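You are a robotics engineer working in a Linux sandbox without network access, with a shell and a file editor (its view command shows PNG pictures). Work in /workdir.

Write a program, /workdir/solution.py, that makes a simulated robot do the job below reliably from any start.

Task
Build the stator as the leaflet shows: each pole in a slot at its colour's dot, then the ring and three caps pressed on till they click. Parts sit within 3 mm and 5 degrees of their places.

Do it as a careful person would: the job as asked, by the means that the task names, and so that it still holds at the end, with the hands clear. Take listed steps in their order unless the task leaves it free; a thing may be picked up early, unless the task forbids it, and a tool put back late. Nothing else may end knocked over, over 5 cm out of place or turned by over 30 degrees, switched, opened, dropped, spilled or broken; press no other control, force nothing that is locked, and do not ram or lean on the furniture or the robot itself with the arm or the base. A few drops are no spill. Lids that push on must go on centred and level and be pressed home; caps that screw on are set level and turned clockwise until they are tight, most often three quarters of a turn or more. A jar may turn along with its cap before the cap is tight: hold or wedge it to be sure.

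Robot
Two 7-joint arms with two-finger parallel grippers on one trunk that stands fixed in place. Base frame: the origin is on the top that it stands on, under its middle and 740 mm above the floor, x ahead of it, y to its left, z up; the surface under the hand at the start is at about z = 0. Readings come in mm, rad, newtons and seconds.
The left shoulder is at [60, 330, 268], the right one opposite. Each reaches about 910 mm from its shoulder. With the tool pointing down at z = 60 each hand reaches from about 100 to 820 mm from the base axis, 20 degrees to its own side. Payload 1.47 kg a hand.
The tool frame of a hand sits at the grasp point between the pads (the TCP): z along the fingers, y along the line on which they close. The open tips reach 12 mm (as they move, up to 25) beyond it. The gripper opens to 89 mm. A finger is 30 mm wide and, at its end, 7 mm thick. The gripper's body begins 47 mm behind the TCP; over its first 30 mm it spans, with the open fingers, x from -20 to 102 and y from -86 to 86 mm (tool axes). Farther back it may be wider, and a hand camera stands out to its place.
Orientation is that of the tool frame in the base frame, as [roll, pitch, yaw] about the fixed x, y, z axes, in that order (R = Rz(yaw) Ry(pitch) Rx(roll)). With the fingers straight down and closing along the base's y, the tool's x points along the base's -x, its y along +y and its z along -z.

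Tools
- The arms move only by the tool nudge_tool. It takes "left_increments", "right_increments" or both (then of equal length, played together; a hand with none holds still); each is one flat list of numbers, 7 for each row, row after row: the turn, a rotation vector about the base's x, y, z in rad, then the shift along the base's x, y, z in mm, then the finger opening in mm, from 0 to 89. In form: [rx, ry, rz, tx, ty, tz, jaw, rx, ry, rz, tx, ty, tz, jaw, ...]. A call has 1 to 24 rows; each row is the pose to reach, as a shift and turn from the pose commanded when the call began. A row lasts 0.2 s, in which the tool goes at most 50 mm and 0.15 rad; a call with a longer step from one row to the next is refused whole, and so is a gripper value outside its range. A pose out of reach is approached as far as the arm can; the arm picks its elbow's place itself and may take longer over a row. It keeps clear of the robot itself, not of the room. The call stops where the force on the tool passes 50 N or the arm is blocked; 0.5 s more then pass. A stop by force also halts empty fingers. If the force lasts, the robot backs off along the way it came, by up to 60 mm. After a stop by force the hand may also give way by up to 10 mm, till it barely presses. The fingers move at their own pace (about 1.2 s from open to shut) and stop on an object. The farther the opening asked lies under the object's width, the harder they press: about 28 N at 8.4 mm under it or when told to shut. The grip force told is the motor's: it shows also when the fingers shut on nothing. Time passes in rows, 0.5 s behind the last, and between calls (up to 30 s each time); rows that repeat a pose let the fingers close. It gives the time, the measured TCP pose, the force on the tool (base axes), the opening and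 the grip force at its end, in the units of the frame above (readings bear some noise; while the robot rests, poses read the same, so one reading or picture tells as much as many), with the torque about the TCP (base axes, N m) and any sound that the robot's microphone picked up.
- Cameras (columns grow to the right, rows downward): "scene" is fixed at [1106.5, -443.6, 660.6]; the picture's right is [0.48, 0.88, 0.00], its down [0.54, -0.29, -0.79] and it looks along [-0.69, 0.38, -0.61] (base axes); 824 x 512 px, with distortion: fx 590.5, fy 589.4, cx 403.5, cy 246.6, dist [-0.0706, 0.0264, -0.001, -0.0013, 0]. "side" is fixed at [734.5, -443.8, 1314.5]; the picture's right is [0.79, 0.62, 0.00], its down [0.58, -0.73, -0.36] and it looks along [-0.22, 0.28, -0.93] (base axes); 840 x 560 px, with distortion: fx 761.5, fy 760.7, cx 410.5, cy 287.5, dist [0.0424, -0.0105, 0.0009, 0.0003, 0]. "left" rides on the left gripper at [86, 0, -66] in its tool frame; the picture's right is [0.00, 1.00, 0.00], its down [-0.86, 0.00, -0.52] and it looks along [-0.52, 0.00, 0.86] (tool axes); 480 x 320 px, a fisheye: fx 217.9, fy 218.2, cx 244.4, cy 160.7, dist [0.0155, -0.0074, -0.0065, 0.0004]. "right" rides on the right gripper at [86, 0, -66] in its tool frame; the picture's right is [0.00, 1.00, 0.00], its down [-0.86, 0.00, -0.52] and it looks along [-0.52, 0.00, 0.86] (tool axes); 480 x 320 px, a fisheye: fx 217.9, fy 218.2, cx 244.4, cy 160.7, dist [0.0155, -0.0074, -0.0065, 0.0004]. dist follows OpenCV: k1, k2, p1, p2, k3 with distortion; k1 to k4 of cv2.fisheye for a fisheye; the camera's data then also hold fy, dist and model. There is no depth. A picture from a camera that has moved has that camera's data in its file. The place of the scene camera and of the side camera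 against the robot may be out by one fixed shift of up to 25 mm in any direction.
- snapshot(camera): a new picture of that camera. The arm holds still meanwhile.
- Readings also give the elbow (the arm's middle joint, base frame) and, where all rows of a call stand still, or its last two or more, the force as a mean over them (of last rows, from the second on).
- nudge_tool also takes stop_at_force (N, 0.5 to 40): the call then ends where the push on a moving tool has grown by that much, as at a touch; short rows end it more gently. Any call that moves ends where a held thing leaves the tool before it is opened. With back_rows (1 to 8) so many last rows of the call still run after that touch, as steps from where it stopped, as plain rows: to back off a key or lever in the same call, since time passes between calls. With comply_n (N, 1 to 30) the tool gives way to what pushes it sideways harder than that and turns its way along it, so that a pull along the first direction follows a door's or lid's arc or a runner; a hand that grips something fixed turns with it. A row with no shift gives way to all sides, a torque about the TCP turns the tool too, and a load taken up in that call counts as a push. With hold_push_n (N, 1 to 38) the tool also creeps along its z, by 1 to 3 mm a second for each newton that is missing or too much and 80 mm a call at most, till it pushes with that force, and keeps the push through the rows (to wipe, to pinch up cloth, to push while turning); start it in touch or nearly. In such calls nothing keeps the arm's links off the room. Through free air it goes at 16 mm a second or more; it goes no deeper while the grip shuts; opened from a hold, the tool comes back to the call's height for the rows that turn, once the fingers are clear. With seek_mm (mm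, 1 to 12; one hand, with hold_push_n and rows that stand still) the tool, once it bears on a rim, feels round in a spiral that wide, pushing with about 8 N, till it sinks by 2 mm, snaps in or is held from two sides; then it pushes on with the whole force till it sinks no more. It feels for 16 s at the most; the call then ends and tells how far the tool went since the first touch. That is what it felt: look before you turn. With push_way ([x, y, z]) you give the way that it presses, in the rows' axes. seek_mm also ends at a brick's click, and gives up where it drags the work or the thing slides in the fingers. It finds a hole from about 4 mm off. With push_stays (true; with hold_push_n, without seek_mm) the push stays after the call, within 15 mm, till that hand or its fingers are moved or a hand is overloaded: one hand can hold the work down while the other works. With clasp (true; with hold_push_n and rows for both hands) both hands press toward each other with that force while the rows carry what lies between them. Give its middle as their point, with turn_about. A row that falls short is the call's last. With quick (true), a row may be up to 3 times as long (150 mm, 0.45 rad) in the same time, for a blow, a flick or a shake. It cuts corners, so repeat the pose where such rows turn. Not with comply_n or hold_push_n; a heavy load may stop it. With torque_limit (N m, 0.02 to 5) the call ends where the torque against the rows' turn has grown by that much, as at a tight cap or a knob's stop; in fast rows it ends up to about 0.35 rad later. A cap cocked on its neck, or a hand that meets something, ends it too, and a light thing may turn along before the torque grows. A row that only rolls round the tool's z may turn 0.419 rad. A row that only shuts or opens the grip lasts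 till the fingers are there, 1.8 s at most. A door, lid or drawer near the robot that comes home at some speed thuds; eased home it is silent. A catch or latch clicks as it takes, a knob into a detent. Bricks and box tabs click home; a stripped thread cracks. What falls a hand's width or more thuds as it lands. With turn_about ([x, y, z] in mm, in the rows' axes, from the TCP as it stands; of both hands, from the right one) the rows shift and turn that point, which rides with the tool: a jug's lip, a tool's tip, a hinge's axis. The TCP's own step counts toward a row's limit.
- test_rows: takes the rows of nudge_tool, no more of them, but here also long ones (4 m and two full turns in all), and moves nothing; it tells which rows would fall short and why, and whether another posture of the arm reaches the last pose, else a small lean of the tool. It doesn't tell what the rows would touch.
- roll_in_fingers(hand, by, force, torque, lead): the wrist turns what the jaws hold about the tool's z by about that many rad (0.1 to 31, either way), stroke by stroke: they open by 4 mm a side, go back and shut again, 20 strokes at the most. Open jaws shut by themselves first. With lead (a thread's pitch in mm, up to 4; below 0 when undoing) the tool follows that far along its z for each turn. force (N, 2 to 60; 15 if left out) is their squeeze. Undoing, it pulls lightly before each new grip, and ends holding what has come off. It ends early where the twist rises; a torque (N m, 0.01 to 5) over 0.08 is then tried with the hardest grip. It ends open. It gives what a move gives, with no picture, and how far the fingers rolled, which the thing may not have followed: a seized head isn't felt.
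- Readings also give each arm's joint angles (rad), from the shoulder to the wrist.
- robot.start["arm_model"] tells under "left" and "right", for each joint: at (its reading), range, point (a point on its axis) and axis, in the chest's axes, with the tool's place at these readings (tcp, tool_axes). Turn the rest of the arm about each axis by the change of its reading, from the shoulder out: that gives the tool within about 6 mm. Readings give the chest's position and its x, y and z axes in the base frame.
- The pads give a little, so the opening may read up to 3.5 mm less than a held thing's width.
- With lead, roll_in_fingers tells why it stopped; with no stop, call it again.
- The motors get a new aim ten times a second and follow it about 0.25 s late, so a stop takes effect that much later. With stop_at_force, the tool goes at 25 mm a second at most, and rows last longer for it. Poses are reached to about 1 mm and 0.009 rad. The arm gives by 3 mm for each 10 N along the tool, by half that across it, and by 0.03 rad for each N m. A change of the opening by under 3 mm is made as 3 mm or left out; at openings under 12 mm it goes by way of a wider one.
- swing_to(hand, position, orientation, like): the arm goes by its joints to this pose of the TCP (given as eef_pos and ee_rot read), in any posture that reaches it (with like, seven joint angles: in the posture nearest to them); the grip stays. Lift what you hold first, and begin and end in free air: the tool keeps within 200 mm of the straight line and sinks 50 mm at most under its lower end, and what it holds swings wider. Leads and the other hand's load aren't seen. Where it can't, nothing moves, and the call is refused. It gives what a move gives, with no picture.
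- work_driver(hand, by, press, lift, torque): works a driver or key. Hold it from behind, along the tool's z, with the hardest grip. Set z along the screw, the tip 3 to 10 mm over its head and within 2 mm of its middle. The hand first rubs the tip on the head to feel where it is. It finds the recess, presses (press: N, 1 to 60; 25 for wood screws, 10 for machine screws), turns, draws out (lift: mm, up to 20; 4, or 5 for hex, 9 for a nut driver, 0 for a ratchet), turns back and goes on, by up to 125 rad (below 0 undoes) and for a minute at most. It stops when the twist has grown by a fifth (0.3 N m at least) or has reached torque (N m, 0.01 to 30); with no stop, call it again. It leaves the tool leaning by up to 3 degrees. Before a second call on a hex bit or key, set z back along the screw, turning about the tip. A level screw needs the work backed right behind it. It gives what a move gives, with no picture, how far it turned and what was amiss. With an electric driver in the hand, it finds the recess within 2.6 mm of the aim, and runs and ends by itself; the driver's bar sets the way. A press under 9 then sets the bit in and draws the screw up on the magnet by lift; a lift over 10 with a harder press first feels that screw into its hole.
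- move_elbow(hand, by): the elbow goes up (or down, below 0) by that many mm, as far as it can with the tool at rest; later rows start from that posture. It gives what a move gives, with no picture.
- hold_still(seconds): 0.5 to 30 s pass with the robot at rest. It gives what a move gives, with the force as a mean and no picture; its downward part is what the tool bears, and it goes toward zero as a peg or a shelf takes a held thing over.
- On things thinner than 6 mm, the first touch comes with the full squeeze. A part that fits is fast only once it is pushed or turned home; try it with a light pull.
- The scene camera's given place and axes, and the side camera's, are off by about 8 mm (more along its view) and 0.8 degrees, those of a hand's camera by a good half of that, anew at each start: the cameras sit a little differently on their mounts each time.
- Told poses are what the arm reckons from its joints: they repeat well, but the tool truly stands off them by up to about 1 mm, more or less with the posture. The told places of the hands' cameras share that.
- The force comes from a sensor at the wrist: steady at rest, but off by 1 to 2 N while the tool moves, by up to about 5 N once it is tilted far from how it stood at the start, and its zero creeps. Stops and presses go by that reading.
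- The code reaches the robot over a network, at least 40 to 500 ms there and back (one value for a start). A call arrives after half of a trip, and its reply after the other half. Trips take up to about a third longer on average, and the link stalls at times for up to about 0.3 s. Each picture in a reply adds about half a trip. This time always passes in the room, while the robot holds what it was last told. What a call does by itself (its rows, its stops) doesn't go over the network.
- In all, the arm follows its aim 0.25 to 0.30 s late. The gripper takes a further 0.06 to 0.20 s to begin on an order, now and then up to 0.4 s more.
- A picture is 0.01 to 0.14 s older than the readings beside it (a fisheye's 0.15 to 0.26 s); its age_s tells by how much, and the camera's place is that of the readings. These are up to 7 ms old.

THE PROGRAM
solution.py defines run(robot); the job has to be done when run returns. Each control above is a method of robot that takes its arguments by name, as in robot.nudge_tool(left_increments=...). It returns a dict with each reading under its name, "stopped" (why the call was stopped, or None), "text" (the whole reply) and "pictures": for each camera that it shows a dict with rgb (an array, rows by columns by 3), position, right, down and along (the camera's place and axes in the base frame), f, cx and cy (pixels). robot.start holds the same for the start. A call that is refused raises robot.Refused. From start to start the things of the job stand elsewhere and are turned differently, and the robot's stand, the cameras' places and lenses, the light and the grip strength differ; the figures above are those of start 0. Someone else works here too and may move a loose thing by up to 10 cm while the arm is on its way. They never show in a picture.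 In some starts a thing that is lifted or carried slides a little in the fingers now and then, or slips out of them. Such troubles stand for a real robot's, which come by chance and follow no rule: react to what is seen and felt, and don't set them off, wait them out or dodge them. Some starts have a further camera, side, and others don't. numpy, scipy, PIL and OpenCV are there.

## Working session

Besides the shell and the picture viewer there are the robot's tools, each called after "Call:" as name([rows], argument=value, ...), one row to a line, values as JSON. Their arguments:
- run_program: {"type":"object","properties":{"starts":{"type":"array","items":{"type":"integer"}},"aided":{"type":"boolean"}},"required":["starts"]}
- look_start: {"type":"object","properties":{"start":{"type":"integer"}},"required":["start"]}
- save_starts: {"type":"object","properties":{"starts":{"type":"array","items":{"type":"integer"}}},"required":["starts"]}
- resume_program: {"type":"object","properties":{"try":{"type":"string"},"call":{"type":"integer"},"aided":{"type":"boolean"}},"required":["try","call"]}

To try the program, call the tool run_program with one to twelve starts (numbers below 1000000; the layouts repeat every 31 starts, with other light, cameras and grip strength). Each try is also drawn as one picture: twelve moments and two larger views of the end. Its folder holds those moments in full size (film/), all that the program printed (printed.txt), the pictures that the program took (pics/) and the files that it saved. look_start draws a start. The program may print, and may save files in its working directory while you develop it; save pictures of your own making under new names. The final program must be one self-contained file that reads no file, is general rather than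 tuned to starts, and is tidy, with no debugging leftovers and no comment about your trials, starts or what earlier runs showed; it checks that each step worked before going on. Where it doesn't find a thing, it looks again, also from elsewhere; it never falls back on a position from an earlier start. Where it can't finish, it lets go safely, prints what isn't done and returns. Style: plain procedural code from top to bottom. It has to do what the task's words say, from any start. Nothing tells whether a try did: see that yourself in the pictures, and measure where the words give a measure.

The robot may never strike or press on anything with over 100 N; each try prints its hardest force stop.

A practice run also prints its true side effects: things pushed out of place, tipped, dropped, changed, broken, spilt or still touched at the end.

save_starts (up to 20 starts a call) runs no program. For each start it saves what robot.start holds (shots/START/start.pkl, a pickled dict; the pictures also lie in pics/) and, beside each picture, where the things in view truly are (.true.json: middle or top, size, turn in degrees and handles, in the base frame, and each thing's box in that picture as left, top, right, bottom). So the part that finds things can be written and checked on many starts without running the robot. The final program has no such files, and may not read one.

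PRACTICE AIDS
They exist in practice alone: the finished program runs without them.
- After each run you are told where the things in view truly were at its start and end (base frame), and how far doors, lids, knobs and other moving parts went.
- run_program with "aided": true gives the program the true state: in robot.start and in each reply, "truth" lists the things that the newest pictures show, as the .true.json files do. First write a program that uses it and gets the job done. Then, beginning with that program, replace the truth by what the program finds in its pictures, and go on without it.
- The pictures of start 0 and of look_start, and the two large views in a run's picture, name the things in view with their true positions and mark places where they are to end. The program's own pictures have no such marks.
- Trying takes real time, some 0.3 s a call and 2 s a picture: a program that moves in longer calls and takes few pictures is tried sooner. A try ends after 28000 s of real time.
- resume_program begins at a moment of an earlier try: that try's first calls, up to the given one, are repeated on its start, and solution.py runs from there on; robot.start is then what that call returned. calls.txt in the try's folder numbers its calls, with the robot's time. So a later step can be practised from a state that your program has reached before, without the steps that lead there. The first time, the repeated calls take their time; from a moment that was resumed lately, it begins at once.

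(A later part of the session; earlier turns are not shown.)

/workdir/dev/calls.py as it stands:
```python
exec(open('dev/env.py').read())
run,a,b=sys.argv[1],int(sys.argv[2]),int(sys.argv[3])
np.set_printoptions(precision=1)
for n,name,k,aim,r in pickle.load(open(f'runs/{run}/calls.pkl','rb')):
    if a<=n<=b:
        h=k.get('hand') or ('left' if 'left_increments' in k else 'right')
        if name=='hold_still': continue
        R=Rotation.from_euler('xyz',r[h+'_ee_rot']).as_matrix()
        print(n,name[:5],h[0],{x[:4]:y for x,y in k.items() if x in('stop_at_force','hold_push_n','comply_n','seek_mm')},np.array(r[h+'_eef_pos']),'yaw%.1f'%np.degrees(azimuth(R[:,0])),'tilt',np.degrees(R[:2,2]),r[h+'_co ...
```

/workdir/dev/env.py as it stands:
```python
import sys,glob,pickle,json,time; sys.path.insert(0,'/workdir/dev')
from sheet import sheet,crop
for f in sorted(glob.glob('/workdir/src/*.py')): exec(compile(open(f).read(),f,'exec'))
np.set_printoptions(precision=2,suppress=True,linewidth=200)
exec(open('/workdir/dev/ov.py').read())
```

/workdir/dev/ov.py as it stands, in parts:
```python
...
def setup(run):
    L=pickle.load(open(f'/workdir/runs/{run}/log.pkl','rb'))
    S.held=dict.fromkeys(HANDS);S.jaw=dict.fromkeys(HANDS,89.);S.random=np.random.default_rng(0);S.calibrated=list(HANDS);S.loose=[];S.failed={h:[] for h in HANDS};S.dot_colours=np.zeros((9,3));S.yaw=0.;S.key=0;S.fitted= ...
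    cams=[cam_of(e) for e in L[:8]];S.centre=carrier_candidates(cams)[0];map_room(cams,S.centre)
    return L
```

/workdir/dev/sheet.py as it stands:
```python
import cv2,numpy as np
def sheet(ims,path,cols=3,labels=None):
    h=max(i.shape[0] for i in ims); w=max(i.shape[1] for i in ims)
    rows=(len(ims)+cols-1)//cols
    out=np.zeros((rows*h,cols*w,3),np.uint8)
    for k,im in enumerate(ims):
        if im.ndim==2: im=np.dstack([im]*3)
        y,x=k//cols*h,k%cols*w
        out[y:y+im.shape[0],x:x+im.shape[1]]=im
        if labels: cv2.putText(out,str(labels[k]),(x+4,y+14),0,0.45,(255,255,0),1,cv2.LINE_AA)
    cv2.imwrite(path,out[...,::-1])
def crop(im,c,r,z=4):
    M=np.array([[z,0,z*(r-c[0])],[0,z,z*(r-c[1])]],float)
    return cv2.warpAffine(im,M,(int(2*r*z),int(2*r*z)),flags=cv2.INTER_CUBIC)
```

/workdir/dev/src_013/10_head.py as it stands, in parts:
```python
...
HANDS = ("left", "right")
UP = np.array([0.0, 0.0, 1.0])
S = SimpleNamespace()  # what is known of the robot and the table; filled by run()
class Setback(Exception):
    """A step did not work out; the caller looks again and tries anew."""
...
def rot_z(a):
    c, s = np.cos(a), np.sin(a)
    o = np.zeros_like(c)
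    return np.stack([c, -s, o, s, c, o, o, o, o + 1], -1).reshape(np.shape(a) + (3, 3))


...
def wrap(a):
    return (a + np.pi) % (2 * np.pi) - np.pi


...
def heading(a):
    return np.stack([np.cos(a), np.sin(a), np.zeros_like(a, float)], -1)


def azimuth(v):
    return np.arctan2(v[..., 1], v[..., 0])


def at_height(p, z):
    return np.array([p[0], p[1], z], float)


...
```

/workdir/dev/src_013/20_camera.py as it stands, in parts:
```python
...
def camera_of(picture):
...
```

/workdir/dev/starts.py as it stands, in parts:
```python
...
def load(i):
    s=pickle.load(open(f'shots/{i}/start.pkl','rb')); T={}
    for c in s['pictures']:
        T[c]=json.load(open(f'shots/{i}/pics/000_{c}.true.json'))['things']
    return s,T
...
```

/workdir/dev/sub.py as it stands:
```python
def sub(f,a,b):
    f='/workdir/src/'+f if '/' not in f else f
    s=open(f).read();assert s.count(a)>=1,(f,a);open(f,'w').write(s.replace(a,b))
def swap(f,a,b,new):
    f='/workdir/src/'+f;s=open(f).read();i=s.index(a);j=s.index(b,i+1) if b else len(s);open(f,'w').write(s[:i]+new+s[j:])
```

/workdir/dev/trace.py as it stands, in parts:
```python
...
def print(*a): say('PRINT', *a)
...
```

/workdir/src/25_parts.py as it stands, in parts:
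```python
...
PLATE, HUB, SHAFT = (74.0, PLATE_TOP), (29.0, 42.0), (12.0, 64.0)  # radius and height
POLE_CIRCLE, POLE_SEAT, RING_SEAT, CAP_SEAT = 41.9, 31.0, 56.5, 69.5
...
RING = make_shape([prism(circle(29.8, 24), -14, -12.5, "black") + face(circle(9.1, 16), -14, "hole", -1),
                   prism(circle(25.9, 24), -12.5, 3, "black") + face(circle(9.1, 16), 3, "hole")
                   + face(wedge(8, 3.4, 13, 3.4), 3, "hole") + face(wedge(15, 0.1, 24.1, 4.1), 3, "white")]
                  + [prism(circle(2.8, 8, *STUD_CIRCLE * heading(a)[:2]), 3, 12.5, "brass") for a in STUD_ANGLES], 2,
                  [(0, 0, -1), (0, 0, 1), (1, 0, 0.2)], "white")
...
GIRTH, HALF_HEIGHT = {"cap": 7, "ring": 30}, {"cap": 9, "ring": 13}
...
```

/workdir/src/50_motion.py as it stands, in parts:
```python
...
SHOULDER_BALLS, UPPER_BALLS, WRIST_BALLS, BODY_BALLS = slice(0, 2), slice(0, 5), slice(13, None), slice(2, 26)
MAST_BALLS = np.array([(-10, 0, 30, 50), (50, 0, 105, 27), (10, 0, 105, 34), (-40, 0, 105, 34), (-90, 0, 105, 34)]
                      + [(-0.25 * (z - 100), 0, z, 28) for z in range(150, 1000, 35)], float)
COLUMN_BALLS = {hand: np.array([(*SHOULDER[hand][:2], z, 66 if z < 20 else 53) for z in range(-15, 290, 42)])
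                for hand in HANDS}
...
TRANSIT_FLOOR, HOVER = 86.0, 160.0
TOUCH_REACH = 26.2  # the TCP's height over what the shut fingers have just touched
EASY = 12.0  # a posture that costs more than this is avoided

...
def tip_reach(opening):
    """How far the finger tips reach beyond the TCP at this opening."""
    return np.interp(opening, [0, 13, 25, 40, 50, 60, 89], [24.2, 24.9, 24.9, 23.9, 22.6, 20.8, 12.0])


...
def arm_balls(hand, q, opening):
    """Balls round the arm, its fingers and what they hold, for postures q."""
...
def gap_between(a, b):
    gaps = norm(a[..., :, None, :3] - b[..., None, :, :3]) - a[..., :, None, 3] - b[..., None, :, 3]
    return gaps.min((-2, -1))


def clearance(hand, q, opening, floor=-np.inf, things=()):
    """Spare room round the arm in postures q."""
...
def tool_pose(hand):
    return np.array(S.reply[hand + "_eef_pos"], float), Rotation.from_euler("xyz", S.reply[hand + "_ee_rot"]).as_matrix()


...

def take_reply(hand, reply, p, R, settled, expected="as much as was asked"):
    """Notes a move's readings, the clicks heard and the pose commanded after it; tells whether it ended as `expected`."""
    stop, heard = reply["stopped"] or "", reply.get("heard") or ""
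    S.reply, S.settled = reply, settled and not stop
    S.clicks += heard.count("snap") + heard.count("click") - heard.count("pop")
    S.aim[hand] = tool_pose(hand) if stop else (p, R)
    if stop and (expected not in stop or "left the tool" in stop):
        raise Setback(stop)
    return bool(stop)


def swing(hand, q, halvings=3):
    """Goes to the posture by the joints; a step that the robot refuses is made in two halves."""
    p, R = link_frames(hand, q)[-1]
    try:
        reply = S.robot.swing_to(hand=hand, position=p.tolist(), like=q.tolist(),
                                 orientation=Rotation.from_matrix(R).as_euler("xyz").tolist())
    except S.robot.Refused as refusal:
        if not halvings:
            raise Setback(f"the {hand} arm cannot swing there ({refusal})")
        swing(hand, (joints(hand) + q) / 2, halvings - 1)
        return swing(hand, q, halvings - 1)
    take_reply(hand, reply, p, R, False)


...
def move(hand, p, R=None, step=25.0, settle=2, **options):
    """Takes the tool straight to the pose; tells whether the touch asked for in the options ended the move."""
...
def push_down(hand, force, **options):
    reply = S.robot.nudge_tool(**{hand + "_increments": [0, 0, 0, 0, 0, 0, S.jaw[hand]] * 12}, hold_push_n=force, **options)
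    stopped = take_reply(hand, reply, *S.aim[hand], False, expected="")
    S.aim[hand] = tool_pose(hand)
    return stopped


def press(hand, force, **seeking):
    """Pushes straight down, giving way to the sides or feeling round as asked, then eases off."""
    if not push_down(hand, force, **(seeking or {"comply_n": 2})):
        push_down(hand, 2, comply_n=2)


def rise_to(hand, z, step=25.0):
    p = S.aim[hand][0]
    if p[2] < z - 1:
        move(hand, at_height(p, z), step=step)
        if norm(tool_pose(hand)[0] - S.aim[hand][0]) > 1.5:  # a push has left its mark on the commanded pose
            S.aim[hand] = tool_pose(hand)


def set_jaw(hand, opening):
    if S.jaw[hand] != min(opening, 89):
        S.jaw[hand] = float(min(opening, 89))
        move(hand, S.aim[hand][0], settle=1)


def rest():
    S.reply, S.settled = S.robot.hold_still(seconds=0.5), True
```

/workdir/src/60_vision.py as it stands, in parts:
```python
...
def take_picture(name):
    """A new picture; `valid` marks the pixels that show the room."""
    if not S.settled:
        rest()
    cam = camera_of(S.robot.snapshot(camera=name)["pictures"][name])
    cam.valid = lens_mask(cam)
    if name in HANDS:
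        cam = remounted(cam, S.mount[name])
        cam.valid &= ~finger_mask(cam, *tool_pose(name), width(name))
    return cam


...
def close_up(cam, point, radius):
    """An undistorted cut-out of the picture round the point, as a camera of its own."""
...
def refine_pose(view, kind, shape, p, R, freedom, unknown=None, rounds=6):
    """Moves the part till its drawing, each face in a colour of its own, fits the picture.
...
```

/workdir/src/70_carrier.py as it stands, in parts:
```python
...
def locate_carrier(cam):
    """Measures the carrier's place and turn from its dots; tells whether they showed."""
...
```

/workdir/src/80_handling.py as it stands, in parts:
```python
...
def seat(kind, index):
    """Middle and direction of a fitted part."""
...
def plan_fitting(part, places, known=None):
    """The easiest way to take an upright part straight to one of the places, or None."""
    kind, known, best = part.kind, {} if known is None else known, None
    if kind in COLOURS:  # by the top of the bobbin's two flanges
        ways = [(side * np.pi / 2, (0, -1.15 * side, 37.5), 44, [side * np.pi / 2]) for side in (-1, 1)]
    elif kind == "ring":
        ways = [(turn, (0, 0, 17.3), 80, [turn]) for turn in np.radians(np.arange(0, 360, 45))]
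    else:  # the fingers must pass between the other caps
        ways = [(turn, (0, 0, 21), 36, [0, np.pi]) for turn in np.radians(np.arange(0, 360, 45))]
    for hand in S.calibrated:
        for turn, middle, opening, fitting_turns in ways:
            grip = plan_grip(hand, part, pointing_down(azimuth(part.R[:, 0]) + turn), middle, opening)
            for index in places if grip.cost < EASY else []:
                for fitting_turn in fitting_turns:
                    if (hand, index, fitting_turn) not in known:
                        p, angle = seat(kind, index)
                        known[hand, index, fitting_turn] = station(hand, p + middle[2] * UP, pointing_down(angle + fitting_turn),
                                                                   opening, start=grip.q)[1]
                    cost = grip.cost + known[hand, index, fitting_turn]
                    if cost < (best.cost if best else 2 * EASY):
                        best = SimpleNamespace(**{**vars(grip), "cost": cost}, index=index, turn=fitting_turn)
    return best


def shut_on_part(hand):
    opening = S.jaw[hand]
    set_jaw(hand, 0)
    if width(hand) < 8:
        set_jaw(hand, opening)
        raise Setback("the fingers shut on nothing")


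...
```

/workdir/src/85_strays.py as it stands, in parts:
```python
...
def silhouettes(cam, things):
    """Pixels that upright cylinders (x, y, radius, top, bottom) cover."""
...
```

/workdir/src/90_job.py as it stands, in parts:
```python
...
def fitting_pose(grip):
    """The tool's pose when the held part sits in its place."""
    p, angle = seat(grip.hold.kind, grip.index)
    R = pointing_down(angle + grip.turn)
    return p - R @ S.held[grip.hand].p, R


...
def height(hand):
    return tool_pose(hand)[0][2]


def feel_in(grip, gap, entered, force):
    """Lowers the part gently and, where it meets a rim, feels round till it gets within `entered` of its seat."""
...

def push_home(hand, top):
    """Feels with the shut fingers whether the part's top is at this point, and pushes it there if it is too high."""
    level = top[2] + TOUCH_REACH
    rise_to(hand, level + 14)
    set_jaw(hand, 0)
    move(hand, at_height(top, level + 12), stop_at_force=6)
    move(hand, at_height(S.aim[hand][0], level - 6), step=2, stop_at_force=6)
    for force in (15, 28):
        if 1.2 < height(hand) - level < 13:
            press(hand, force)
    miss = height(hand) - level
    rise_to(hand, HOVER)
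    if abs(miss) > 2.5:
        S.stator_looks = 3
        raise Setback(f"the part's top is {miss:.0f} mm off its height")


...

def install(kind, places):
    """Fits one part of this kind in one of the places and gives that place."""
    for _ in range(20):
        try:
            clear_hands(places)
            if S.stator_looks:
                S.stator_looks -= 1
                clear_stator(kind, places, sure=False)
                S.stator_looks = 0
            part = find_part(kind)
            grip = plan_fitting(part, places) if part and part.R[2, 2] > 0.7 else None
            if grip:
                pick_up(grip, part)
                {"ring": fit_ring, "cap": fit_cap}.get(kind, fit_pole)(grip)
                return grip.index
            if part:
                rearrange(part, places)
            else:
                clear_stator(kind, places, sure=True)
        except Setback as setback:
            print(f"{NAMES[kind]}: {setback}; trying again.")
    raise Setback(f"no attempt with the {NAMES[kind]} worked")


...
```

```bash
cd /workdir; cp -r src dev/src_018; python - <<'E'
exec(open('dev/sub.py').read())
swap('50_motion.py','def take_reply(','def swing(','''def listen(reply):
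    """Counts the clicks heard, less the parts heard coming loose."""
    heard = reply.get("heard") or ""
    S.clicks += heard.count("snap") + heard.count("click") - heard.count("pop")
    return reply


def take_reply(hand, reply, p, R, settled, expected="as much as was asked"):
    """Notes a move's readings and the pose commanded after it; tells whether it was stopped in the way `expected`."""
    stop = reply["stopped"] or ""
    S.reply, S.settled = listen(reply), settled and not stop
    S.aim[hand] = tool_pose(hand) if stop else (p, R)
    if stop and (expected not in stop or "left the tool" in stop and S.held[hand]):
        raise Setback(stop)
    return bool(stop)


''')
swap('50_motion.py','def press(','def rise_to(','''def press(hand, force, **seeking):
    """Pushes straight down, feeling round if asked, then eases off."""
    if not push_down(hand, force, **seeking):
        push_down(hand, 2)


''')
sub('50_motion.py','S.reply, S.settled = S.robot.hold_still(seconds=0.5), True','S.reply, S.settled = listen(S.robot.hold_still(seconds=0.5)), True')
sub('50_motion.py','''TOUCH_REACH = 26.2  # the TCP's height over what the shut fingers have just touched
''','')
sub('60_vision.py','camera_of(S.robot.snapshot(camera=name)["pictures"][name])','camera_of(listen(S.robot.snapshot(camera=name))["pictures"][name])')
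sub('80_handling.py','''    elif kind == "ring":
        ways = [(turn, (0, 0, 17.3), 80, [turn]) for turn in np.radians(np.arange(0, 360, 45))]''','''    elif kind == "ring":  # the finger tips must later pass beside its studs
        ways = [(turn, (0, 0, 17.3), 80, [turn]) for turn in np.radians(np.arange(0, 360, 60))]''')
swap('90_job.py','def push_home(','def install(','''def push_home(hand, top, opening, forces, clicks=-np.inf):
    """Feels with the finger tips whether the part's top is at this point; pushes while it is higher or a click is due."""
    level = top[2] + tip_reach(opening) + 2
    rise_to(hand, level + 14)
    set_jaw(hand, opening)
    move(hand, at_height(top, level + 12), stop_at_force=6)
    move(hand, at_height(S.aim[hand][0], level - 6), step=2, stop_at_force=6)
    for force in forces:
        if -2.5 < height(hand) - level < 8 and (height(hand) - level > 1.2 or S.clicks < clicks):
            press(hand, force)
    miss = height(hand) - level
    rise_to(hand, level + 20)
    if abs(miss) > 2.5:
        S.stator_looks = 3
        raise Setback(f"the part's top is {miss:.0f} mm off its height")


def fit_pole(grip):
    hand = grip.hand
    feel_in(grip, 29, 12, 8)
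    move(hand, S.aim[hand][0] + UP)
    set_jaw(hand, 29)
    S.held[hand] = None
    middle, angle = seat(grip.hold.kind, grip.index)
    push_home(hand, middle - 2.5 * heading(angle) + 17.1 * UP, 0, (15, 28))


def click_home(grip, clicks, top, tips_apart, opening):
    """Lets go of the part and presses on its top till the clicks reach this count. Without a click it must bear a light pull."""
    hand, hold, (p, R) = grip.hand, S.held[grip.hand], fitting_pose(grip)
    set_jaw(hand, opening)
    S.held[hand] = None
    move(hand, S.aim[hand][0], R)
    push_home(hand, seat(hold.kind, grip.index)[0] + top * UP, tips_apart, (26, 32, 38), clicks)
    if S.clicks < clicks:
        set_jaw(hand, opening)
        move(hand, p + 2 * UP, step=4, stop_at_force=5)
        shut_on_part(hand)
        if not move(hand, S.aim[hand][0] + 12 * UP, step=1, stop_at_force=2.5):
            S.held[hand] = hold
            raise Setback("the part does not click")
        set_jaw(hand, opening)
        S.clicks = clicks


def ring_turn(cam):
    """How far the ring on the shaft is turned away from the key."""
    locate_carrier(cam)
    p, angle = seat("ring", 0)
    cam.valid &= ~silhouettes(cam, [(*p[:2], SHAFT[0] + 1, SHAFT[1], RING_SEAT)])
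    view, freedom = close_up(cam, p, RING.radius + 5), np.diag([1.5, 1.5, 1.5, 0, 0, 1])[[0, 1, 2, 5]]
    fit = min((refine_pose(view, "ring", RING, p + 1.5 * UP, rot_z(angle + turn), freedom, rounds=4)
               for turn in np.linspace(-0.12, 0.12, 5)), key=lambda fit: fit.misfit)
    fit = refine_pose(view, "ring", RING, fit.p, fit.R, freedom, rounds=12)
    return wrap(azimuth(fit.R[:, 0]) - angle)


def fit_ring(grip):
    """The key leaves the ring some play, and the click fixes its turn; so it is set straight before it is pressed."""
    hand, clicks = grip.hand, S.clicks + 1
    feel_in(grip, 26, 12, 10)
    for _ in range(4):
        set_jaw(hand, 70)
        turn = ring_turn(take_picture(hand))
        if abs(turn) < np.radians(2) or S.clicks >= clicks:
            return click_home(grip, clicks, 3, 43, 70)
        shut_on_part(hand)
        move(hand, S.aim[hand][0], rot_z(-turn) @ S.aim[hand][1])
    raise Setback("the ring cannot be set straight")


def fit_cap(grip):
    clicks = S.clicks + 1
    feel_in(grip, 14, 7, 8)
    if S.clicks < clicks:
        press(grip.hand, 16)
    click_home(grip, clicks, HALF_HEIGHT["cap"], 0, 22)


''')
E
grep -n "PRINT\|REFUSED\|stopped\|force" runs/018_start13/trace.txt | cut -c1-260 | head -20; python dev/calls.py 018_start13 255 280 j; cat runs/018_start13/printed.txt | tail -3 | cut -c1-600
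```

```text
28: 150 PRINT red pole: the part is no longer where it was; trying again.
34: 168 PRINT red pole: stopped in row 7 (right hand): the held thing left the tool; the commanded pose is now the measured one; trying again.
38: 190 REFUSED swing_to it found no way there; nothing moved [0.84, 0.33, 0.91, 1.96, -0.09, 1.18, 0.78] {'left': [-0.43, -0.36, 0.35, 2.06, 0.12, 1.42, -0.12], 'right': [0.51, 0.01, 0.94, 2.08, -0.05, 1.44, 0.98]}
39: 192 REFUSED swing_to it found no way there; nothing moved [0.84, 0.33, 0.91, 1.96, -0.09, 1.18, 0.78] {'left': [-0.43, -0.36, 0.35, 2.05, 0.12, 1.43, -0.12], 'right': [0.68, 0.17, 0.92, 2.01, -0.07, 1.31, 0.88]}
40: 193 REFUSED swing_to it found no way there; nothing moved [0.76, 0.25, 0.91, 1.99, -0.08, 1.25, 0.83] {'left': [-0.43, -0.36, 0.35, 2.05, 0.12, 1.43, -0.12], 'right': [0.68, 0.17, 0.92, 2.01, -0.07, 1.31, 0.88]}
41: 194 REFUSED swing_to it found no way there; nothing moved [0.72, 0.21, 0.92, 2.0, -0.07, 1.28, 0.85] {'left': [-0.43, -0.36, 0.35, 2.05, 0.12, 1.43, -0.12], 'right': [0.68, 0.17, 0.92, 2.01, -0.07, 1.31, 0.88]}
42: 194 PRINT red pole: the right arm cannot swing there (it found no way there; nothing moved); trying again.
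46: 210 PRINT red pole: there is no free way for the right arm; trying again.
47: 216 REFUSED swing_to it found no way there; nothing moved [0.39, 0.99, 1.67, 2.09, -1.01, 1.37, 0.43] {'left': [0.16, -0.64, 0.07, 2.28, 0.04, 1.5, -0.04], 'right': [0.1, 0.57, 1.43, 2.16, -0.86, 1.39, 0.6]}
51: 229 PRINT red pole: there is no free way for the right arm; trying again.
55: 263 PRINT red pole: there is no free way for the right arm; trying again.
57: 270 PRINT red pole: stopped (left hand): the arm was blocked (upper arm on something outside); the commanded pose is now the measured one; trying again.
68: 281 REFUSED swing_to it found no way there; nothing moved [-2.9, -1.87, -1.1, 1.91, -0.74, 1.88, 0.51] {'left': [-0.0, -0.64, 0.0, 2.28, 0.0, 1.5, 0.0], 'right': [-0.36, -0.68, 1.26, 1.92, 0.58, 2.23, -2.26]}
87: 299 PRINT red pole: stopped (left hand): the arm was blocked; the commanded pose is now the measured one; trying again.
129: 340    . nudge {'stop_at_force': 5} [-18.  124.4  29.8] [-0.2, -0.4, -0.4] 60.5 748.6  ['hardest press of base, trunk or arm so far: 219 N']
137: 346    . nudge {'stop_at_force': 8} [419.  116.3  43.4] [-0.7, 0.1, -2.2] 38.1 763.7  ['hardest press of base, trunk or arm so far: 219 N']
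138: 347    . nudge {'stop_at_force': 2.5} [419.5 116.9  31.3] [0.2, 0.4, -0.5] 38.1 766.1  the force on the tool ch ['hardest press of base, trunk or arm so far: 219 N']
164: 372    . nudge {'stop_at_force': 5} [419.6 120.   27. ] [-0.9, 0.2, 0.0] 62.5 834.2  ['hardest press of base, trunk or arm so far: 219 N']
171: 377    . nudge {'stop_at_force': 8} [ 364.3 -192.4   40.4] [-0.5, 0.2, -1.8] 38.1 847.3  ['hardest press of base, trunk or arm so far: 219 N']
172: 378    . nudge {'stop_at_force': 2.5} [ 364.3 -192.4   28.7] [-0.8, 0.5, 0.3] 38.1 849.5  the force on the tool ch ['hardest press of base, trunk or arm so far: 219 N']
255 swing r {} [-269.3 -386.1  385.5] yaw-141.3 tilt [ 0.9 -0.9] [-0.2, -0.6, -0.4] -0.01 63.1   [-1.84, -0.72, -0.72, 1.99, -0.43, 1.71, -0.02]
256 swing r {} [-140.7 -402.7  408.2] yaw-143.7 tilt [-1.7  5.3] [-0.7, -0.1, -0.2] -0.03 63.1   [-1.96, -0.91, -0.32, 2.15, -0.35, 1.92, 0.24]
257 swing r {} [ -27.9 -376.   398. ] yaw-153.5 tilt [-10.2  17.5] [-0.4, 0.0, 0.1] -0.05 63.1   [-2.04, -1.1, 0.07, 2.31, -0.28, 2.13, 0.54]
258 swing r {} [ 105.5 -447.5  439.9] yaw-110.2 tilt [-10.7   4.8] [-0.8, -0.4, -0.2] -0.03 63.1   [-1.73, -0.99, 0.26, 2.08, 0.04, 2.11, 0.35]
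259 swing r {} [ 267.1 -379.3  476.1] yaw-63.5 tilt [-2.6  0.9] [-0.9, 0.0, -0.1] -0.01 63.1   [-1.23, -0.82, 0.4, 1.85, 0.3, 2.09, 0.3]
260 swing r {} [ 317.7 -470.6  428.4] yaw-47.5 tilt [0.1 1.5] [-0.7, 0.0, -0.3] -0.02 63.1   [-1.06, -0.59, 0.33, 1.95, 0.2, 1.77, 0.08]
261 swing r {} [ 388.4 -519.8  339.5] yaw-30.1 tilt [0. 0.] [0.0, -0.2, -0.2] -0.01 63.1   [-0.77, -0.34, 0.2, 2.06, 0.07, 1.42, -0.06]
262 swing l {} [409.5 184.8 344.3] yaw-22.2 tilt [ 0.2 -0. ] [-0.2, 1.2, -0.6] -0.02 88.9   [-0.04, -0.37, 0.35, 2.05, 0.13, 1.44, -0.11]
263 swing l {} [328.4  61.6 339.7] yaw-45.0 tilt [-0.1 -0.1] [-0.3, 1.1, -0.4] -0.01 88.9   [0.59, -0.34, 0.16, 2.06, 0.06, 1.42, -0.05]
265 swing l {} [306.6  67.8 222.6] yaw-59.5 tilt [-7.2 26.5] [0.1, 1.6, -0.9] 0.03 88.9   [0.44, 0.03, 0.5, 2.02, -0.18, 1.58, -0.08]
266 swing l {} [281.   69.2 168.2] yaw-83.9 tilt [-8.7 37.7] [0.0, 1.9, -1.0] 0.04 88.9   [0.12, 0.4, 1.01, 1.96, -0.42, 1.74, -0.11]
267 swing l {} [283.3  52.8 178.9] yaw-104.6 tilt [-7.4 34.3] [0.0, 1.8, -1.2] 0.03 88.9   [-0.15, 0.73, 1.45, 1.92, -0.64, 1.87, -0.17]
268 swing l {} [164.8 -35.1 206.2] yaw-125.8 tilt [-12.5  16. ] [-0.1, 1.4, -0.8] 0.03 88.9   [-0.06, 1.24, 1.86, 2.0, -0.82, 1.84, -0.1]
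269 swing l {} [102.  -69.4 309.9] yaw-133.6 tilt [-28.8  -6.9] [-0.1, 0.8, -0.5] 0.05 88.9   [-0.16, 1.38, 2.1, 2.1, -0.73, 1.53, -0.27]
270 swing l {} [ 10.4  87.5 385.1] yaw-139.7 tilt [-32.9  -0.4] [-0.3, 0.9, -0.6] 0.08 88.9  the arm was blocked (upp  [-0.29, 1.45, 2.46, 2.33, -0.36, 1.61, -0.11]
272 swing l {} [ 29.3  62.1 205.4] yaw-124.8 tilt [-23.9  28.3] [0.1, 1.8, -0.6] 0.11 88.9   [-0.22, 0.91, 1.84, 2.32, -0.26, 1.58, -0.09]
273 swing l {} [164.4 117.6 114.8] yaw-88.3 tilt [-25.   35.2] [0.0, 1.8, -1.0] 0.11 88.9   [-0.13, 0.39, 1.21, 2.31, -0.17, 1.56, -0.07]
274 swing l {} [310.1 213.3 181.1] yaw-30.4 tilt [-22.7  23.3] [0.1, 1.4, -1.0] 0.08 88.9   [-0.06, -0.12, 0.6, 2.3, -0.09, 1.53, -0.03]
275 swing l {} [350.5 329.7 340.5] yaw-0.1 tilt [0.1 0.2] [-0.3, 0.9, -0.5] -0.01 88.9   [-0.0, -0.64, 0.0, 2.28, 0.0, 1.5, 0.0]
276 swing r {} [ 233.6 -417.8  218. ] yaw-11.0 tilt [-34.9  27.6] [-0.7, -0.5, 0.2] -0.1 63.1   [-0.83, -0.14, 0.24, 2.32, 0.09, 1.85, -0.26]
277 swing r {} [  60.  -472.2  381.4] yaw-59.5 tilt [-8.4 24. ] [-0.2, 0.2, -0.5] -0.03 63.1   [-1.4, -0.72, -0.0, 2.18, -0.09, 2.13, -0.38]
278 swing r {} [ -18.6 -260.6  439.2] yaw-99.9 tilt [3.5 0.7] [-0.6, 0.2, -0.1] -0.02 63.1   [-0.96, 1.06, -3.05, 2.13, 0.03, 2.1, -2.3]
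279 swing r {} [ 142.5 -103.8  326. ] yaw-135.3 tilt [ -8.3 -25.2] [-0.2, -0.3, 0.1] 0.0 63.1   [-0.72, 0.7, 2.29, 2.1, -0.28, 1.98, -2.21]
280 swing r {} [ 68.1 -40.1 304.5] yaw163.6 tilt [-26.4 -28.9] [-0.3, -0.2, -0.3] 0.01 63.1   [-0.36, -0.68, 1.26, 1.92, 0.58, 2.23, -2.26]
calls 778 pics 120 cpu 519 9 prints; 0.4 330.1 340.3] [-0.4, 1.2, -0.1] 0.0 1639.4  ['hardest press of base, trunk or arm so far: 219 N']
```

View /workdir/runs/018_start13/film.png

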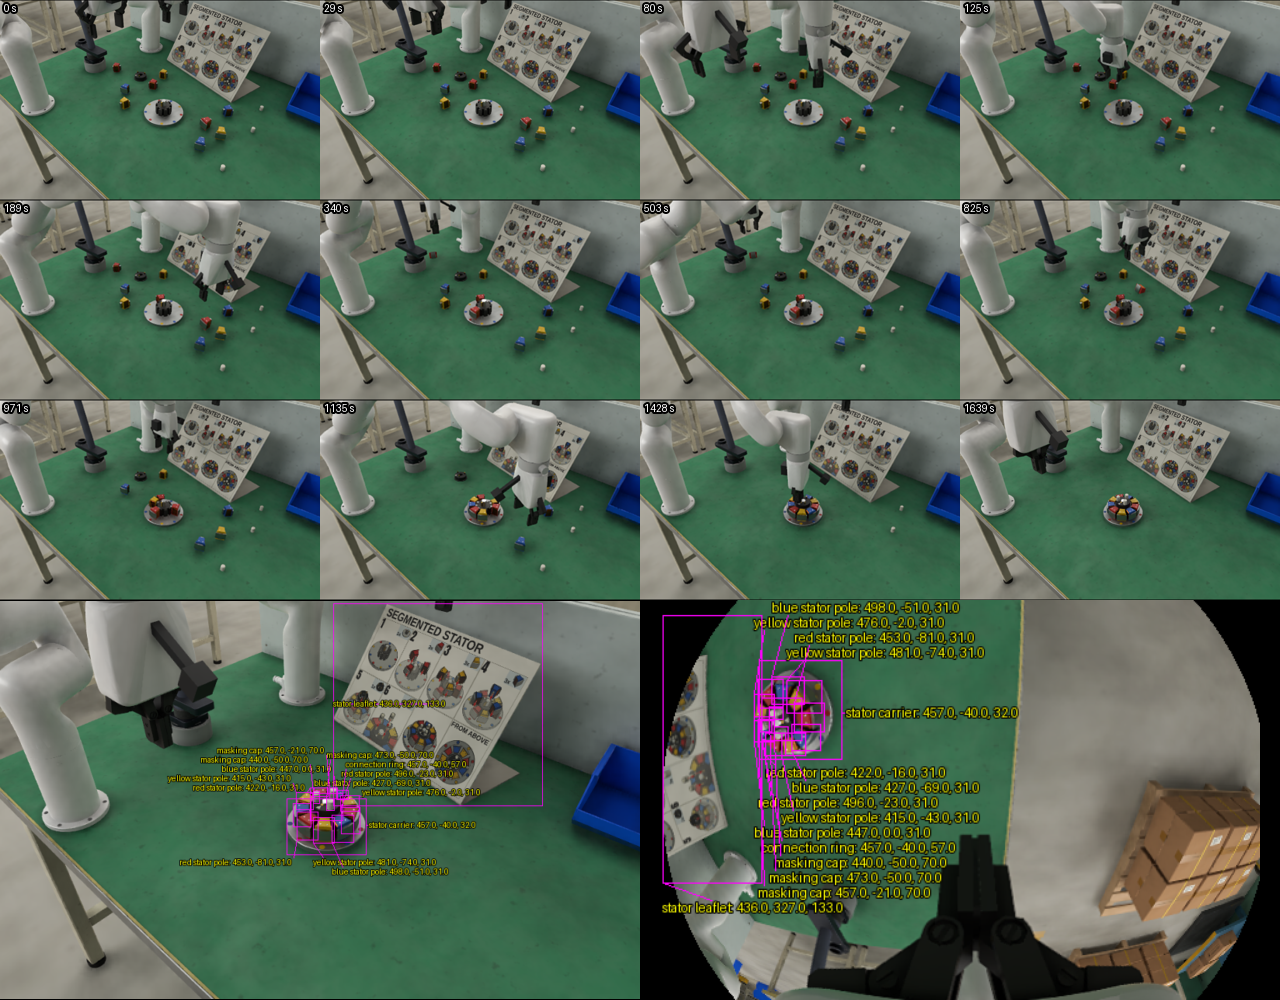

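```bash
cd /workdir; grep -n "survey" runs/018_start13/trace.txt | cut -c1-200; cat > dev/t31.py <<'E'
exec(open('dev/env.py').read())
L=setup('018_start13');print(S.leaflet[0],np.degrees(azimuth(S.leaflet[1][:,0])),S.wall)
print([t for e in L for t in (e['truth'] or []) if 'leaflet' in t['name']][0])
C=pickle.load(open('runs/018_start13/calls.pkl','rb'))
for n,name,k,aim,r in C:
    if n in(269,270,298,299):
        q=np.array(r['left_joint angles']);print(n,q,k.get('like') and np.round(k['like'],2),r['left_elbow'],r['stopped'])
        b=arm_balls('left',q,89);loc=(b[:,:3]-S.leaflet[0])@S.leaflet[1]
        print(clearance('left',q,89),clearance('left',np.array(k['like']),89));
        if n in(270,299): print(np.c_[b,loc,S.wall[1]-b[:,:3]@S.wall[0]][:12].round(0))
E
python dev/t31.py
```

```text
3:  74 survey -> key 7 265 colours [2 0 1 2 0 1 2 0 1] 14.0 leaflet [415. 245.   0.] loose [('re', 19), ('re', 16), ('ye', 14), ('ye', 19), ('ye', 14), ('bl', 16), ('bl', 6), ('bl', 16), ('ca', 2), ('
[415. 245.   0.] 75.0 (array([0.03, 1.  , 0.  ]), np.float64(474.1724950811053))
{'name': 'stator leaflet', 'centre': [437.0, 328.0, 133.0], 'size': [420.0, 193.0, 265.0], 'yaw': -13.0, 'tilt': 0, 'foot_top_z': [0.0, 265.0]}
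269 [-0.16  1.38  2.1   2.1  -0.73  1.53 -0.27] [ 0.02  1.64  2.22  2.07 -0.93  1.74 -0.11] [347.0, 330.1, 348.0] None
19.28696529292972 33.4835823028336
270 [-0.29  1.45  2.46  2.33 -0.36  1.61 -0.11] [ 0.11  1.76  2.86  2.5  -0.31  1.82  0.56] [344.0, 380.0, 344.0] stopped (left hand): the arm was blocked (upper arm on something outside); the commanded pose is now the measured one
-6.846772225891755 16.3453723872925
[[ 41. 392. 268.  52.  46. 399. 268.  81.]
 [ 79. 268. 268.  52. -65. 331. 268. 204.]
 [131. 403. 279.  48.  80. 315. 279.  67.]
 [160. 308. 279.  48.  -6. 263. 279. 162.]
 [222. 378. 288.  52.  79. 221. 288.  90.]
 [286. 366. 293.  48.  83. 156. 293. 101.]
 [271. 402. 325.  48. 114. 180. 325.  65.]
 [357. 348. 316.  50.  84.  83. 316. 117.]
 [330. 413. 372.  50. 140. 125. 372.  53.]
 [361. 305. 399.  46.  44.  67. 399. 160.]
 [346. 341. 430.  46.  75.  91. 430. 125.]
 [321. 274. 455.  46.   4.  98. 455. 192.]]
298 [ 2.03 -0.39 -0.96  2.01 -0.31  0.86  0.5 ] [ 1.96 -0.35 -0.91  2.01 -0.24  0.85  0.45] [135.0, 385.0, 551.1] None
5.338247723132781 10.652627800429968
299 [ 2.38 -0.48 -1.17  2.01 -0.2   0.71  0.68] [ 2.57 -0.59 -1.28  2.03 -0.23  0.62  0.81] [177.9, 377.1, 536.9] stopped (left hand): the arm was blocked; the commanded pose is now the measured one
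17.490526069519035 15.29110578238334
[[105. 283. 268.  52. -43. 309. 268. 188.]
 [ 15. 377. 268.  52.  24. 421. 268.  97.]
 [125. 323. 348.  48.   0. 301. 348. 148.]
 [ 55. 395. 348.  48.  52. 386. 348.  78.]
 [117. 385. 419.  52.  58. 324. 419.  87.]
 [165. 395. 462.  48.  80. 281. 462.  75.]
 [122. 380. 484.  48.  55. 318. 484.  91.]
 [217. 389. 518.  50.  88. 229. 518.  79.]
 [140. 364. 556.  50.  44. 296. 556. 107.]
 [244. 316. 569.  46.  24. 183. 569. 152.]
 [201. 301. 591.  46.  -1. 221. 591. 168.]
 [243. 241. 575.  46. -49. 165. 575. 227.]]
```

```bash
cd /workdir; cat > dev/t32.py <<'E'
exec(open('dev/env.py').read())
S.held=dict.fromkeys(HANDS)
tot=0;q2=[]
for f in sorted(glob.glob('runs/01[38]_*/calls.pkl')):
    C=pickle.load(open(f,'rb'))
    for n,name,k,aim,r in C:
        if name=='swing_to':
            h=k['hand'];q=np.array(r[h+'_joint angles']);l=np.array(k['like']);tot+=1;q2.append(abs(l[1]))
            if abs(q-l).max()>0.06 or r['stopped']:
                b=arm_balls(h,l,89);w=b[WRIST_BALLS]
                print(f[5:-10],n,h[0],l,'d',(q-l).round(2),'p',np.round(k['position']),'mast%.0f col%.0f self%.0f'%(gap_between(b,MAST_BALLS),gap_between(w,COLUMN_BALLS[h]),gap_between(w,b[UPPER_BALLS])),(r['stopped'] or '')[20:60])
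print(tot,np.percentile(q2,[50,90,99,100]))
E
python dev/t32.py | cut -c1-190 | head -70
```

```text
013_start0 4 l [ 1.04 -0.33 -0.35  1.98 -0.11  1.48 -0.8 ] d [-0.06  0.01  0.05 -0.    0.02 -0.   -0.02] p [376. 109. 360.] mast220 col288 self235 
013_start0 7 l [ 1.04 -0.33 -0.35  1.98 -0.11  1.48  0.8 ] d [-0.07  0.01  0.05 -0.    0.02 -0.   -0.02] p [376. 109. 360.] mast220 col297 self235 
013_start0 10 l [ 1.04 -0.33 -0.35  1.98 -0.11  1.48  2.4 ] d [-0.08  0.01  0.07  0.    0.02 -0.   -0.02] p [376. 109. 360.] mast220 col290 self235 
013_start0 19 r [ 1.1  -0.66 -0.44  2.17 -0.26  1.58  0.8 ] d [-0.07  0.02  0.05  0.    0.03 -0.01 -0.03] p [ 337. -200.  360.] mast223 col228 self193 
013_start0 22 r [ 1.1  -0.66 -0.44  2.17 -0.26  1.58  2.4 ] d [-0.1   0.03  0.06  0.    0.04 -0.01 -0.05] p [ 337. -200.  360.] mast223 col209 self187 
013_start0 40 l [ 0.75  0.13 -0.14  1.99  0.02  1.02  0.8 ] d [-0.11  0.    0.12  0.   -0.02  0.    0.01] p [469.  45. 190.] mast208 col309 self236 
013_start0 43 l [ 0.64  0.13 -0.03  1.99  0.    1.02 -0.8 ] d [-0.11  0.    0.12 -0.   -0.02  0.    0.01] p [469.  45. 189.] mast204 col310 self236 
013_start0 74 r [ 0.76 -0.08 -0.29  2.33 -0.03  0.88  0.5 ] d [-0.16  0.    0.16  0.    0.02  0.   -0.02] p [ 435. -140.  160.] mast208 col238 self197 
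013_start0 78 r [ 0.44 -0.06  0.03  2.32  0.    0.89  1.03] d [ 0.13  0.   -0.13 -0.   -0.01 -0.    0.01] p [ 437. -136.  160.] mast201 col242 self200 
013_start0 145 r [-0.9  -0.01  0.14  1.96 -0.12  1.74  1.04] d [ 0.46  0.   -0.45 -0.   -0.    0.    0.  ] p [ 280. -582.  259.] mast246 col236 self236 
013_start0 154 l [ 0.62  0.08  0.75  2.18 -0.07  0.91  1.25] d [-0.09  0.01  0.09 -0.   -0.02  0.    0.01] p [ 157. -122.  160.] mast96 col270 self204 
013_start0 211 r [ 0.1   0.02 -0.43  2.   -0.37  1.74 -0.2 ] d [-0.1   0.    0.11 -0.    0.    0.   -0.  ] p [ 341. -521.  253.] mast201 col247 self218 
013_start0 257 r [0.75 0.13 0.15 2.03 0.04 0.97 1.77] d [-0.07 -0.    0.08  0.   -0.01 -0.    0.01] p [361.  64. 179.] mast208 col302 self231 
013_start0 274 r [ 0.49  0.06 -0.12  1.83 -0.04  1.24  1.07] d [-0.07 -0.    0.07  0.01 -0.01 -0.01  0.  ] p [ 525. -154.  275.] mast201 col336 self251 
013_start0 276 l [ 0.04  0.06  0.19  1.85 -0.03  1.24 -0.31] d [-0.1  0.   0.1 -0.  -0.   0.   0. ] p [542. 222. 271.] mast202 col334 self250 
013_start0 309 l [ 0.22 -0.05  0.29  2.01 -0.03  1.19 -0.05] d [ 0.11  0.   -0.11 -0.   -0.   -0.   -0.  ] p [462. 111. 255.] mast200 col304 self233 
013_start0 369 r [ 0.28  0.02  1.03  2.24 -0.02  0.9  -1.3 ] d [ 0.09 -0.   -0.09  0.    0.   -0.   -0.  ] p [177. 101. 160.] mast91 col259 self188 
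013_start0 374 r [ 0.47  0.02  0.85  2.23 -0.02  0.9  -0.6 ] d [-0.08  0.01  0.08 -0.   -0.01  0.    0.01] p [173. 105. 160.] mast90 col261 self194 
013_start0 413 l [ 1.44 -0.06 -0.42  2.38  0.44  0.67 -1.33] d [-0.19  0.    0.19 -0.    0.02  0.01 -0.01] p [259. -82. 160.] mast142 col210 self165 
013_start0 419 l [ 1.15  0.04 -0.03  2.2   0.    0.9  -0.9 ] d [ 0.08 -0.   -0.08  0.    0.01 -0.01 -0.01] p [260. -80. 160.] mast142 col268 self213 
013_start0 423 l [ 1.4   0.04 -0.29  2.2   0.01  0.9  -1.28] d [-0.19 -0.    0.19  0.   -0.01 -0.    0.01] p [261. -80. 160.] mast149 col268 self213 
013_start0 474 l [ 0.04 -0.1   0.12  1.8   0.62  1.02  0.27] d [ 0.14 -0.   -0.13  0.   -0.02 -0.01  0.01] p [584. 143. 429.] mast202 col319 self239 
013_start0 477 r [ 0.19  0.18  0.09  1.65 -0.03  1.31 -1.16] d [-0.07  0.    0.08 -0.   -0.01  0.    0.01] p [ 573. -190.  286.] mast200 col368 self267 
013_start11 13 r [ 0.48  0.23  0.29  1.39 -0.07  1.53 -2.4 ] d [ 0.05 -0.01 -0.06  0.01  0.01 -0.01 -0.01] p [462.  25. 360.] mast201 col401 self284 
013_start11 22 r [ 0.48  0.23  0.29  1.39 -0.07  1.53  2.4 ] d [ 0.06 -0.   -0.07 -0.    0.01  0.   -0.01] p [462.  25. 360.] mast201 col401 self284 
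013_start11 215 l [-0.41 -0.07  0.12  2.33  0.01  0.88  1.1 ] d [ 0.17  0.   -0.17 -0.   -0.01  0.    0.01] p [464. 448. 160.] mast218 col240 self198 
013_start11 242 r [ 0.63 -0.09  0.48  2.34  0.05  0.88 -0.35] d [ 0.06  0.   -0.06  0.   -0.01 -0.    0.  ] p [245.  46. 160.] mast125 col236 self190 
013_start11 308 l [ 0.22 -0.12  0.39  2.37  0.06  0.88  0.67] d [ 0.1   0.   -0.09  0.   -0.02 -0.    0.01] p [394.  92. 160.] mast200 col229 self189 
013_start11 349 r [ 0.61  0.03  0.07  1.9  -0.07  1.22 -0.73] d [-0.14  0.    0.13 -0.   -0.    0.    0.  ] p [445. -38. 266.] mast204 col323 self244 
013_start11 365 r [ 1.04  0.76  0.08  1.14 -0.06  1.24 -1.9 ] d [-0.04  0.    0.07  0.01 -0.05 -0.01  0.02] p [368. 259. 160.] mast162 col433 self297 
013_start11 433 r [ 0.58 -0.03  0.4   2.28  0.02  0.89 -1.17] d [ 0.08  0.   -0.08 -0.   -0.01  0.01  0.  ] p [300.  33. 160.] mast174 col250 self202 
013_start15 10 l [-0.76 -0.77  0.26  2.27  0.18  1.62 -2.4 ] d [ 0.09  0.01 -0.05  0.   -0.04 -0.01  0.04] p [305. 415. 360.] mast105 col168 self162 
013_start15 65 r [ 1.16  0.88  0.16  0.85 -0.12  1.41 -0.8 ] d [-0.03  0.01  0.06 -0.01 -0.05  0.01  0.02] p [284. 318. 191.] mast124 col453 self304 
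013_start15 77 l [-0.2  -0.1   0.43  2.35  0.05  0.88  1.67] d [-0.1  -0.01  0.1   0.    0.01  0.   -0.01] p [464. 235. 160.] mast209 col233 self190 
013_start15 84 l [-0.24 -0.11  0.47  2.35  0.06  0.88  2.15] d [-0.07 -0.    0.07  0.    0.01 -0.   -0.  ] p [463. 235. 160.] mast211 col232 self188 
013_start15 97 l [-0.1  -0.65  0.13  2.81  0.1   0.98  1.57] d [-0.01 -0.    0.01 -0.    0.01 -0.01 -0.01] p [328. 320. 160.] mast189 col119 self116  the held thing left the tool; the comma
013_start15 188 r [1.05 0.13 0.11 1.97 0.05 1.04 1.  ] d [-0.09 -0.    0.09  0.01 -0.01 -0.01  0.01] p [255. 132. 200.] mast184 col312 self237 
013_start15 256 l [-0.73 -0.15 -0.2   2.41 -0.04  0.88  1.42] d [ 0.06 -0.   -0.06 -0.   -0.01  0.    0.01] p [296. 651. 160.] mast235 col220 self188 
013_start15 288 l [-1.02 -0.05  0.16  2.35  0.55  0.44  1.5 ] d [ 0.08 -0.   -0.08  0.01 -0.01 -0.01  0.01] p [411. 709. 203.] mast253 col213 self180 
013_start15 297 l [-1.35 -0.04  0.5   2.32  0.25  0.82  0.71] d [ 0.15  0.   -0.15  0.   -0.01 -0.    0.  ] p [373. 638. 154.] mast267 col231 self191 
013_start15 298 l [-1.76  0.01  1.    2.24 -0.01  0.89 -0.18] d [ 0.65 -0.   -0.65 -0.    0.01  0.   -0.01] p [380. 640. 160.] mast240 col259 self188 
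013_start15 302 l [-0.91  0.03  0.15  2.22 -0.01  0.9  -1.08] d [-0.18  0.    0.18 -0.   -0.01  0.01  0.  ] p [389. 641. 160.] mast246 col265 self212 
013_start15 320 l [-1.63 -0.09  0.55  2.33  0.06  0.89  0.45] d [ 0.17  0.01 -0.17 -0.   -0.02  0.    0.02] p [260. 700. 160.] mast248 col237 self188 
013_start15 324 l [-1.56 -0.08  0.52  2.32  0.05  0.89  1.45] d [ 0.12  0.01 -0.12 -0.   -0.01  0.    0.01] p [276. 694. 160.] mast252 col239 self191 
013_start15 340 l [-1.21  0.1   0.39  2.13 -0.05  0.91  1.38] d [-0.08  0.    0.08  0.   -0.01  0.    0.01] p [380. 680. 160.] mast266 col280 self220 
013_start15 353 l [-1.46  0.16  0.73  2.11  0.5   0.46  1.26] d [ 0.07 -0.01 -0.07 -0.    0.02  0.   -0.01] p [512. 702. 222.] mast259 col268 self209 
013_start15 356 l [-1.46 -0.17  0.32  2.46  0.56  0.86  1.38] d [-0.07 -0.01  0.07  0.    0.01  0.   -0.01] p [288. 664. 160.] mast251 col186 self165 
013_start15 366 l [-1.37 -0.1   0.42  2.35  0.05  0.88  1.9 ] d [-0.09 -0.01  0.09  0.    0.02 -0.   -0.02] p [301. 667. 160.] mast261 col232 self190 
013_start15 375 l [-1.73  0.    0.79  2.29  0.57  0.53  1.97] d [ 0.37 -0.   -0.37  0.    0.01 -0.   -0.  ] p [389. 732. 191.] mast242 col226 self175 
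013_start15 460 l [-1.44 -0.21  0.46  2.46  0.43  0.7  -1.18] d [ 0.07  0.01 -0.07  0.   -0.02 -0.    0.01] p [325. 671. 177.] mast244 col191 self164 
013_start15 470 l [-1.44 -0.31  0.39  2.54  0.15  0.89 -1.83] d [ 0.07  0.01 -0.06  0.   -0.03 -0.01  0.02] p [240. 640. 160.] mast229 col184 self160 
013_start15 474 l [-1.32 -0.27  0.31  2.51  0.1   0.89 -1.35] d [-0.09 -0.01  0.09  0.    0.03 -0.   -0.02] p [256. 639. 160.] mast234 col192 self166 
013_start15 483 l [-1.61 -0.05  0.74  2.37  0.72  0.44 -1.46] d [ 0.11  0.   -0.11  0.   -0.02 -0.01  0.01] p [402. 710. 187.] mast249 col202 self157 
013_start15 486 l [-1.91 -0.31  0.41  2.57  0.74  1.02 -2.08] d [ 0.08  0.01 -0.08  0.01 -0.02 -0.02  0.01] p [183. 663. 160.] mast224 col151 self133 
013_start2 68 r [ 1.18  0.75  0.13  1.08 -0.09  1.32 -0.8 ] d [-0.03  0.01  0.06  0.   -0.05  0.    0.02] p [262. 302. 188.] mast128 col437 self298 
013_start2 148 l [-1.5  -0.42  0.99  2.69 -1.42 -0.53 -0.05] d [ 0.09  0.04 -0.08  0.01  0.01  0.05 -0.03] p [481. 396. 173.] mast206 col108 self62 
013_start2 152 l [-2.14  0.06  2.78  2.39 -0.89  0.46 -0.77] d [ 0.16  0.01 -0.16 -0.   -0.03  0.01  0.02] p [482.  53. 187.] mast218 col192 self165 
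013_start2 153 l [-1.97  0.15  2.65  2.43 -0.46  0.66 -1.06] d [ 0.09  0.01 -0.09 -0.   -0.02  0.01  0.02] p [429.  73. 173.] mast227 col197 self167 
013_start2 154 l [-1.8   0.25  2.51  2.47 -0.04  0.85 -1.35] d [ 0.1   0.02 -0.09 -0.   -0.04  0.    0.04] p [341.  65. 160.] mast229 col206 self158 
013_start2 160 l [-1.77  0.21  2.55  2.44 -0.15  0.89 -1.17] d [ 0.14  0.02 -0.14 -0.   -0.04  0.01  0.03] p [340.  60. 160.] mast223 col208 self171 
013_start2 164 l [-2.17  0.32  2.5   2.24 -0.2   1.17 -0.47] d [ 0.13  0.03 -0.11 -0.   -0.05  0.02  0.04] p [443. 228. 247.] mast217 col248 self203 
013_start2 165 l [-2.71  0.41  2.59  2.05 -0.21  1.44  0.2 ] d [ 0.13  0.04 -0.1  -0.   -0.05  0.02  0.05] p [427. 428. 340.] mast200 col287 self224 
013_start2 189 r [ 0.87  0.14  0.17  1.73 -0.07  1.28 -0.94] d [ 0.08 -0.   -0.09  0.    0.01  0.   -0.01] p [336. 107. 278.] mast212 col353 self259 
013_start2 191 l [-2.24  0.18  1.89  2.2  -0.08  1.28  0.57] d [ 0.09  0.04 -0.07 -0.   -0.04  0.01  0.04] p [409. 458. 184.] mast214 col264 self194 
013_start2 192 l [-1.91 -0.08  1.3   2.35  0.1   1.09  0.9 ] d [ 0.11  0.02 -0.11  0.   -0.02 -0.    0.02] p [353. 524. 123.] mast231 col231 self164 
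013_start2 220 r [ 0.65 -0.25 -0.02  2.23 -0.02  1.15 -0.15] d [-0.07  0.    0.06 -0.    0.01  0.   -0.02] p [386. -98. 252.] mast205 col258 self209 
013_start2 277 l [ 0.01 -0.02  0.56  2.27  0.02  0.89  0.2 ] d [ 0.08  0.   -0.08 -0.    0.    0.   -0.  ] p [428.  93. 160.] mast203 col252 self197 
013_start2 281 l [ 0.42 -0.04  0.16  2.3   0.01  0.89 -0.73] d [-0.29 -0.    0.29  0.    0.01  0.   -0.01] p [419.  94. 160.] mast200 col246 self202 
013_start2 313 l [-0.55 -0.12  0.52  2.37  0.08  0.88  1.72] d [ 0.09  0.01 -0.09 -0.   -0.02 -0.    0.01] p [470. 337. 160.] mast225 col228 self184 
013_start2 339 l [ 0.9  -0.04 -0.77  2.28 -0.04  0.89 -1.7 ] d [-0.1   0.    0.1  -0.    0.01  0.   -0.01] p [491. 277. 160.] mast214 col248 self188 Traceback (most recent call last):
  File "/workdir/dev/t32.py", line 11, in <module>
    print(f[5:-10],n,h[0],l,'d',(q-l).round(2),'p',np.round(k['position']),'mast%.0f col%.0f self%.0f'%(gap_between(b,MAST_BALLS),gap_between(w,COLUMN_BALLS[h]),gap_between(w,b[UPPER_BALLS])),(r['stopped'] or '')[20:60])
    ~~~~~^^^^^^^^^^^^^^^^^^^^^^^^^^^^^^^^^^^^^^^^^^^^^^^^^^^^^^^^^^^^^^^^^^^^^^^^^^^^^^^^^^^^^^^^^^^^^^^^^^^^^^^^^^^^^^^^^^^^^^^^^^^^^^^^^^^^^^^^^^^^^^^^^^^^^^^^^^^^^^^^^^^^^^^^^^^^^^^^^^^^^^^^^^^^^^^^^^^^^^^^^^^^^^^^^^^
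BrokenPipeError: [Errno 32] Broken pipe
```

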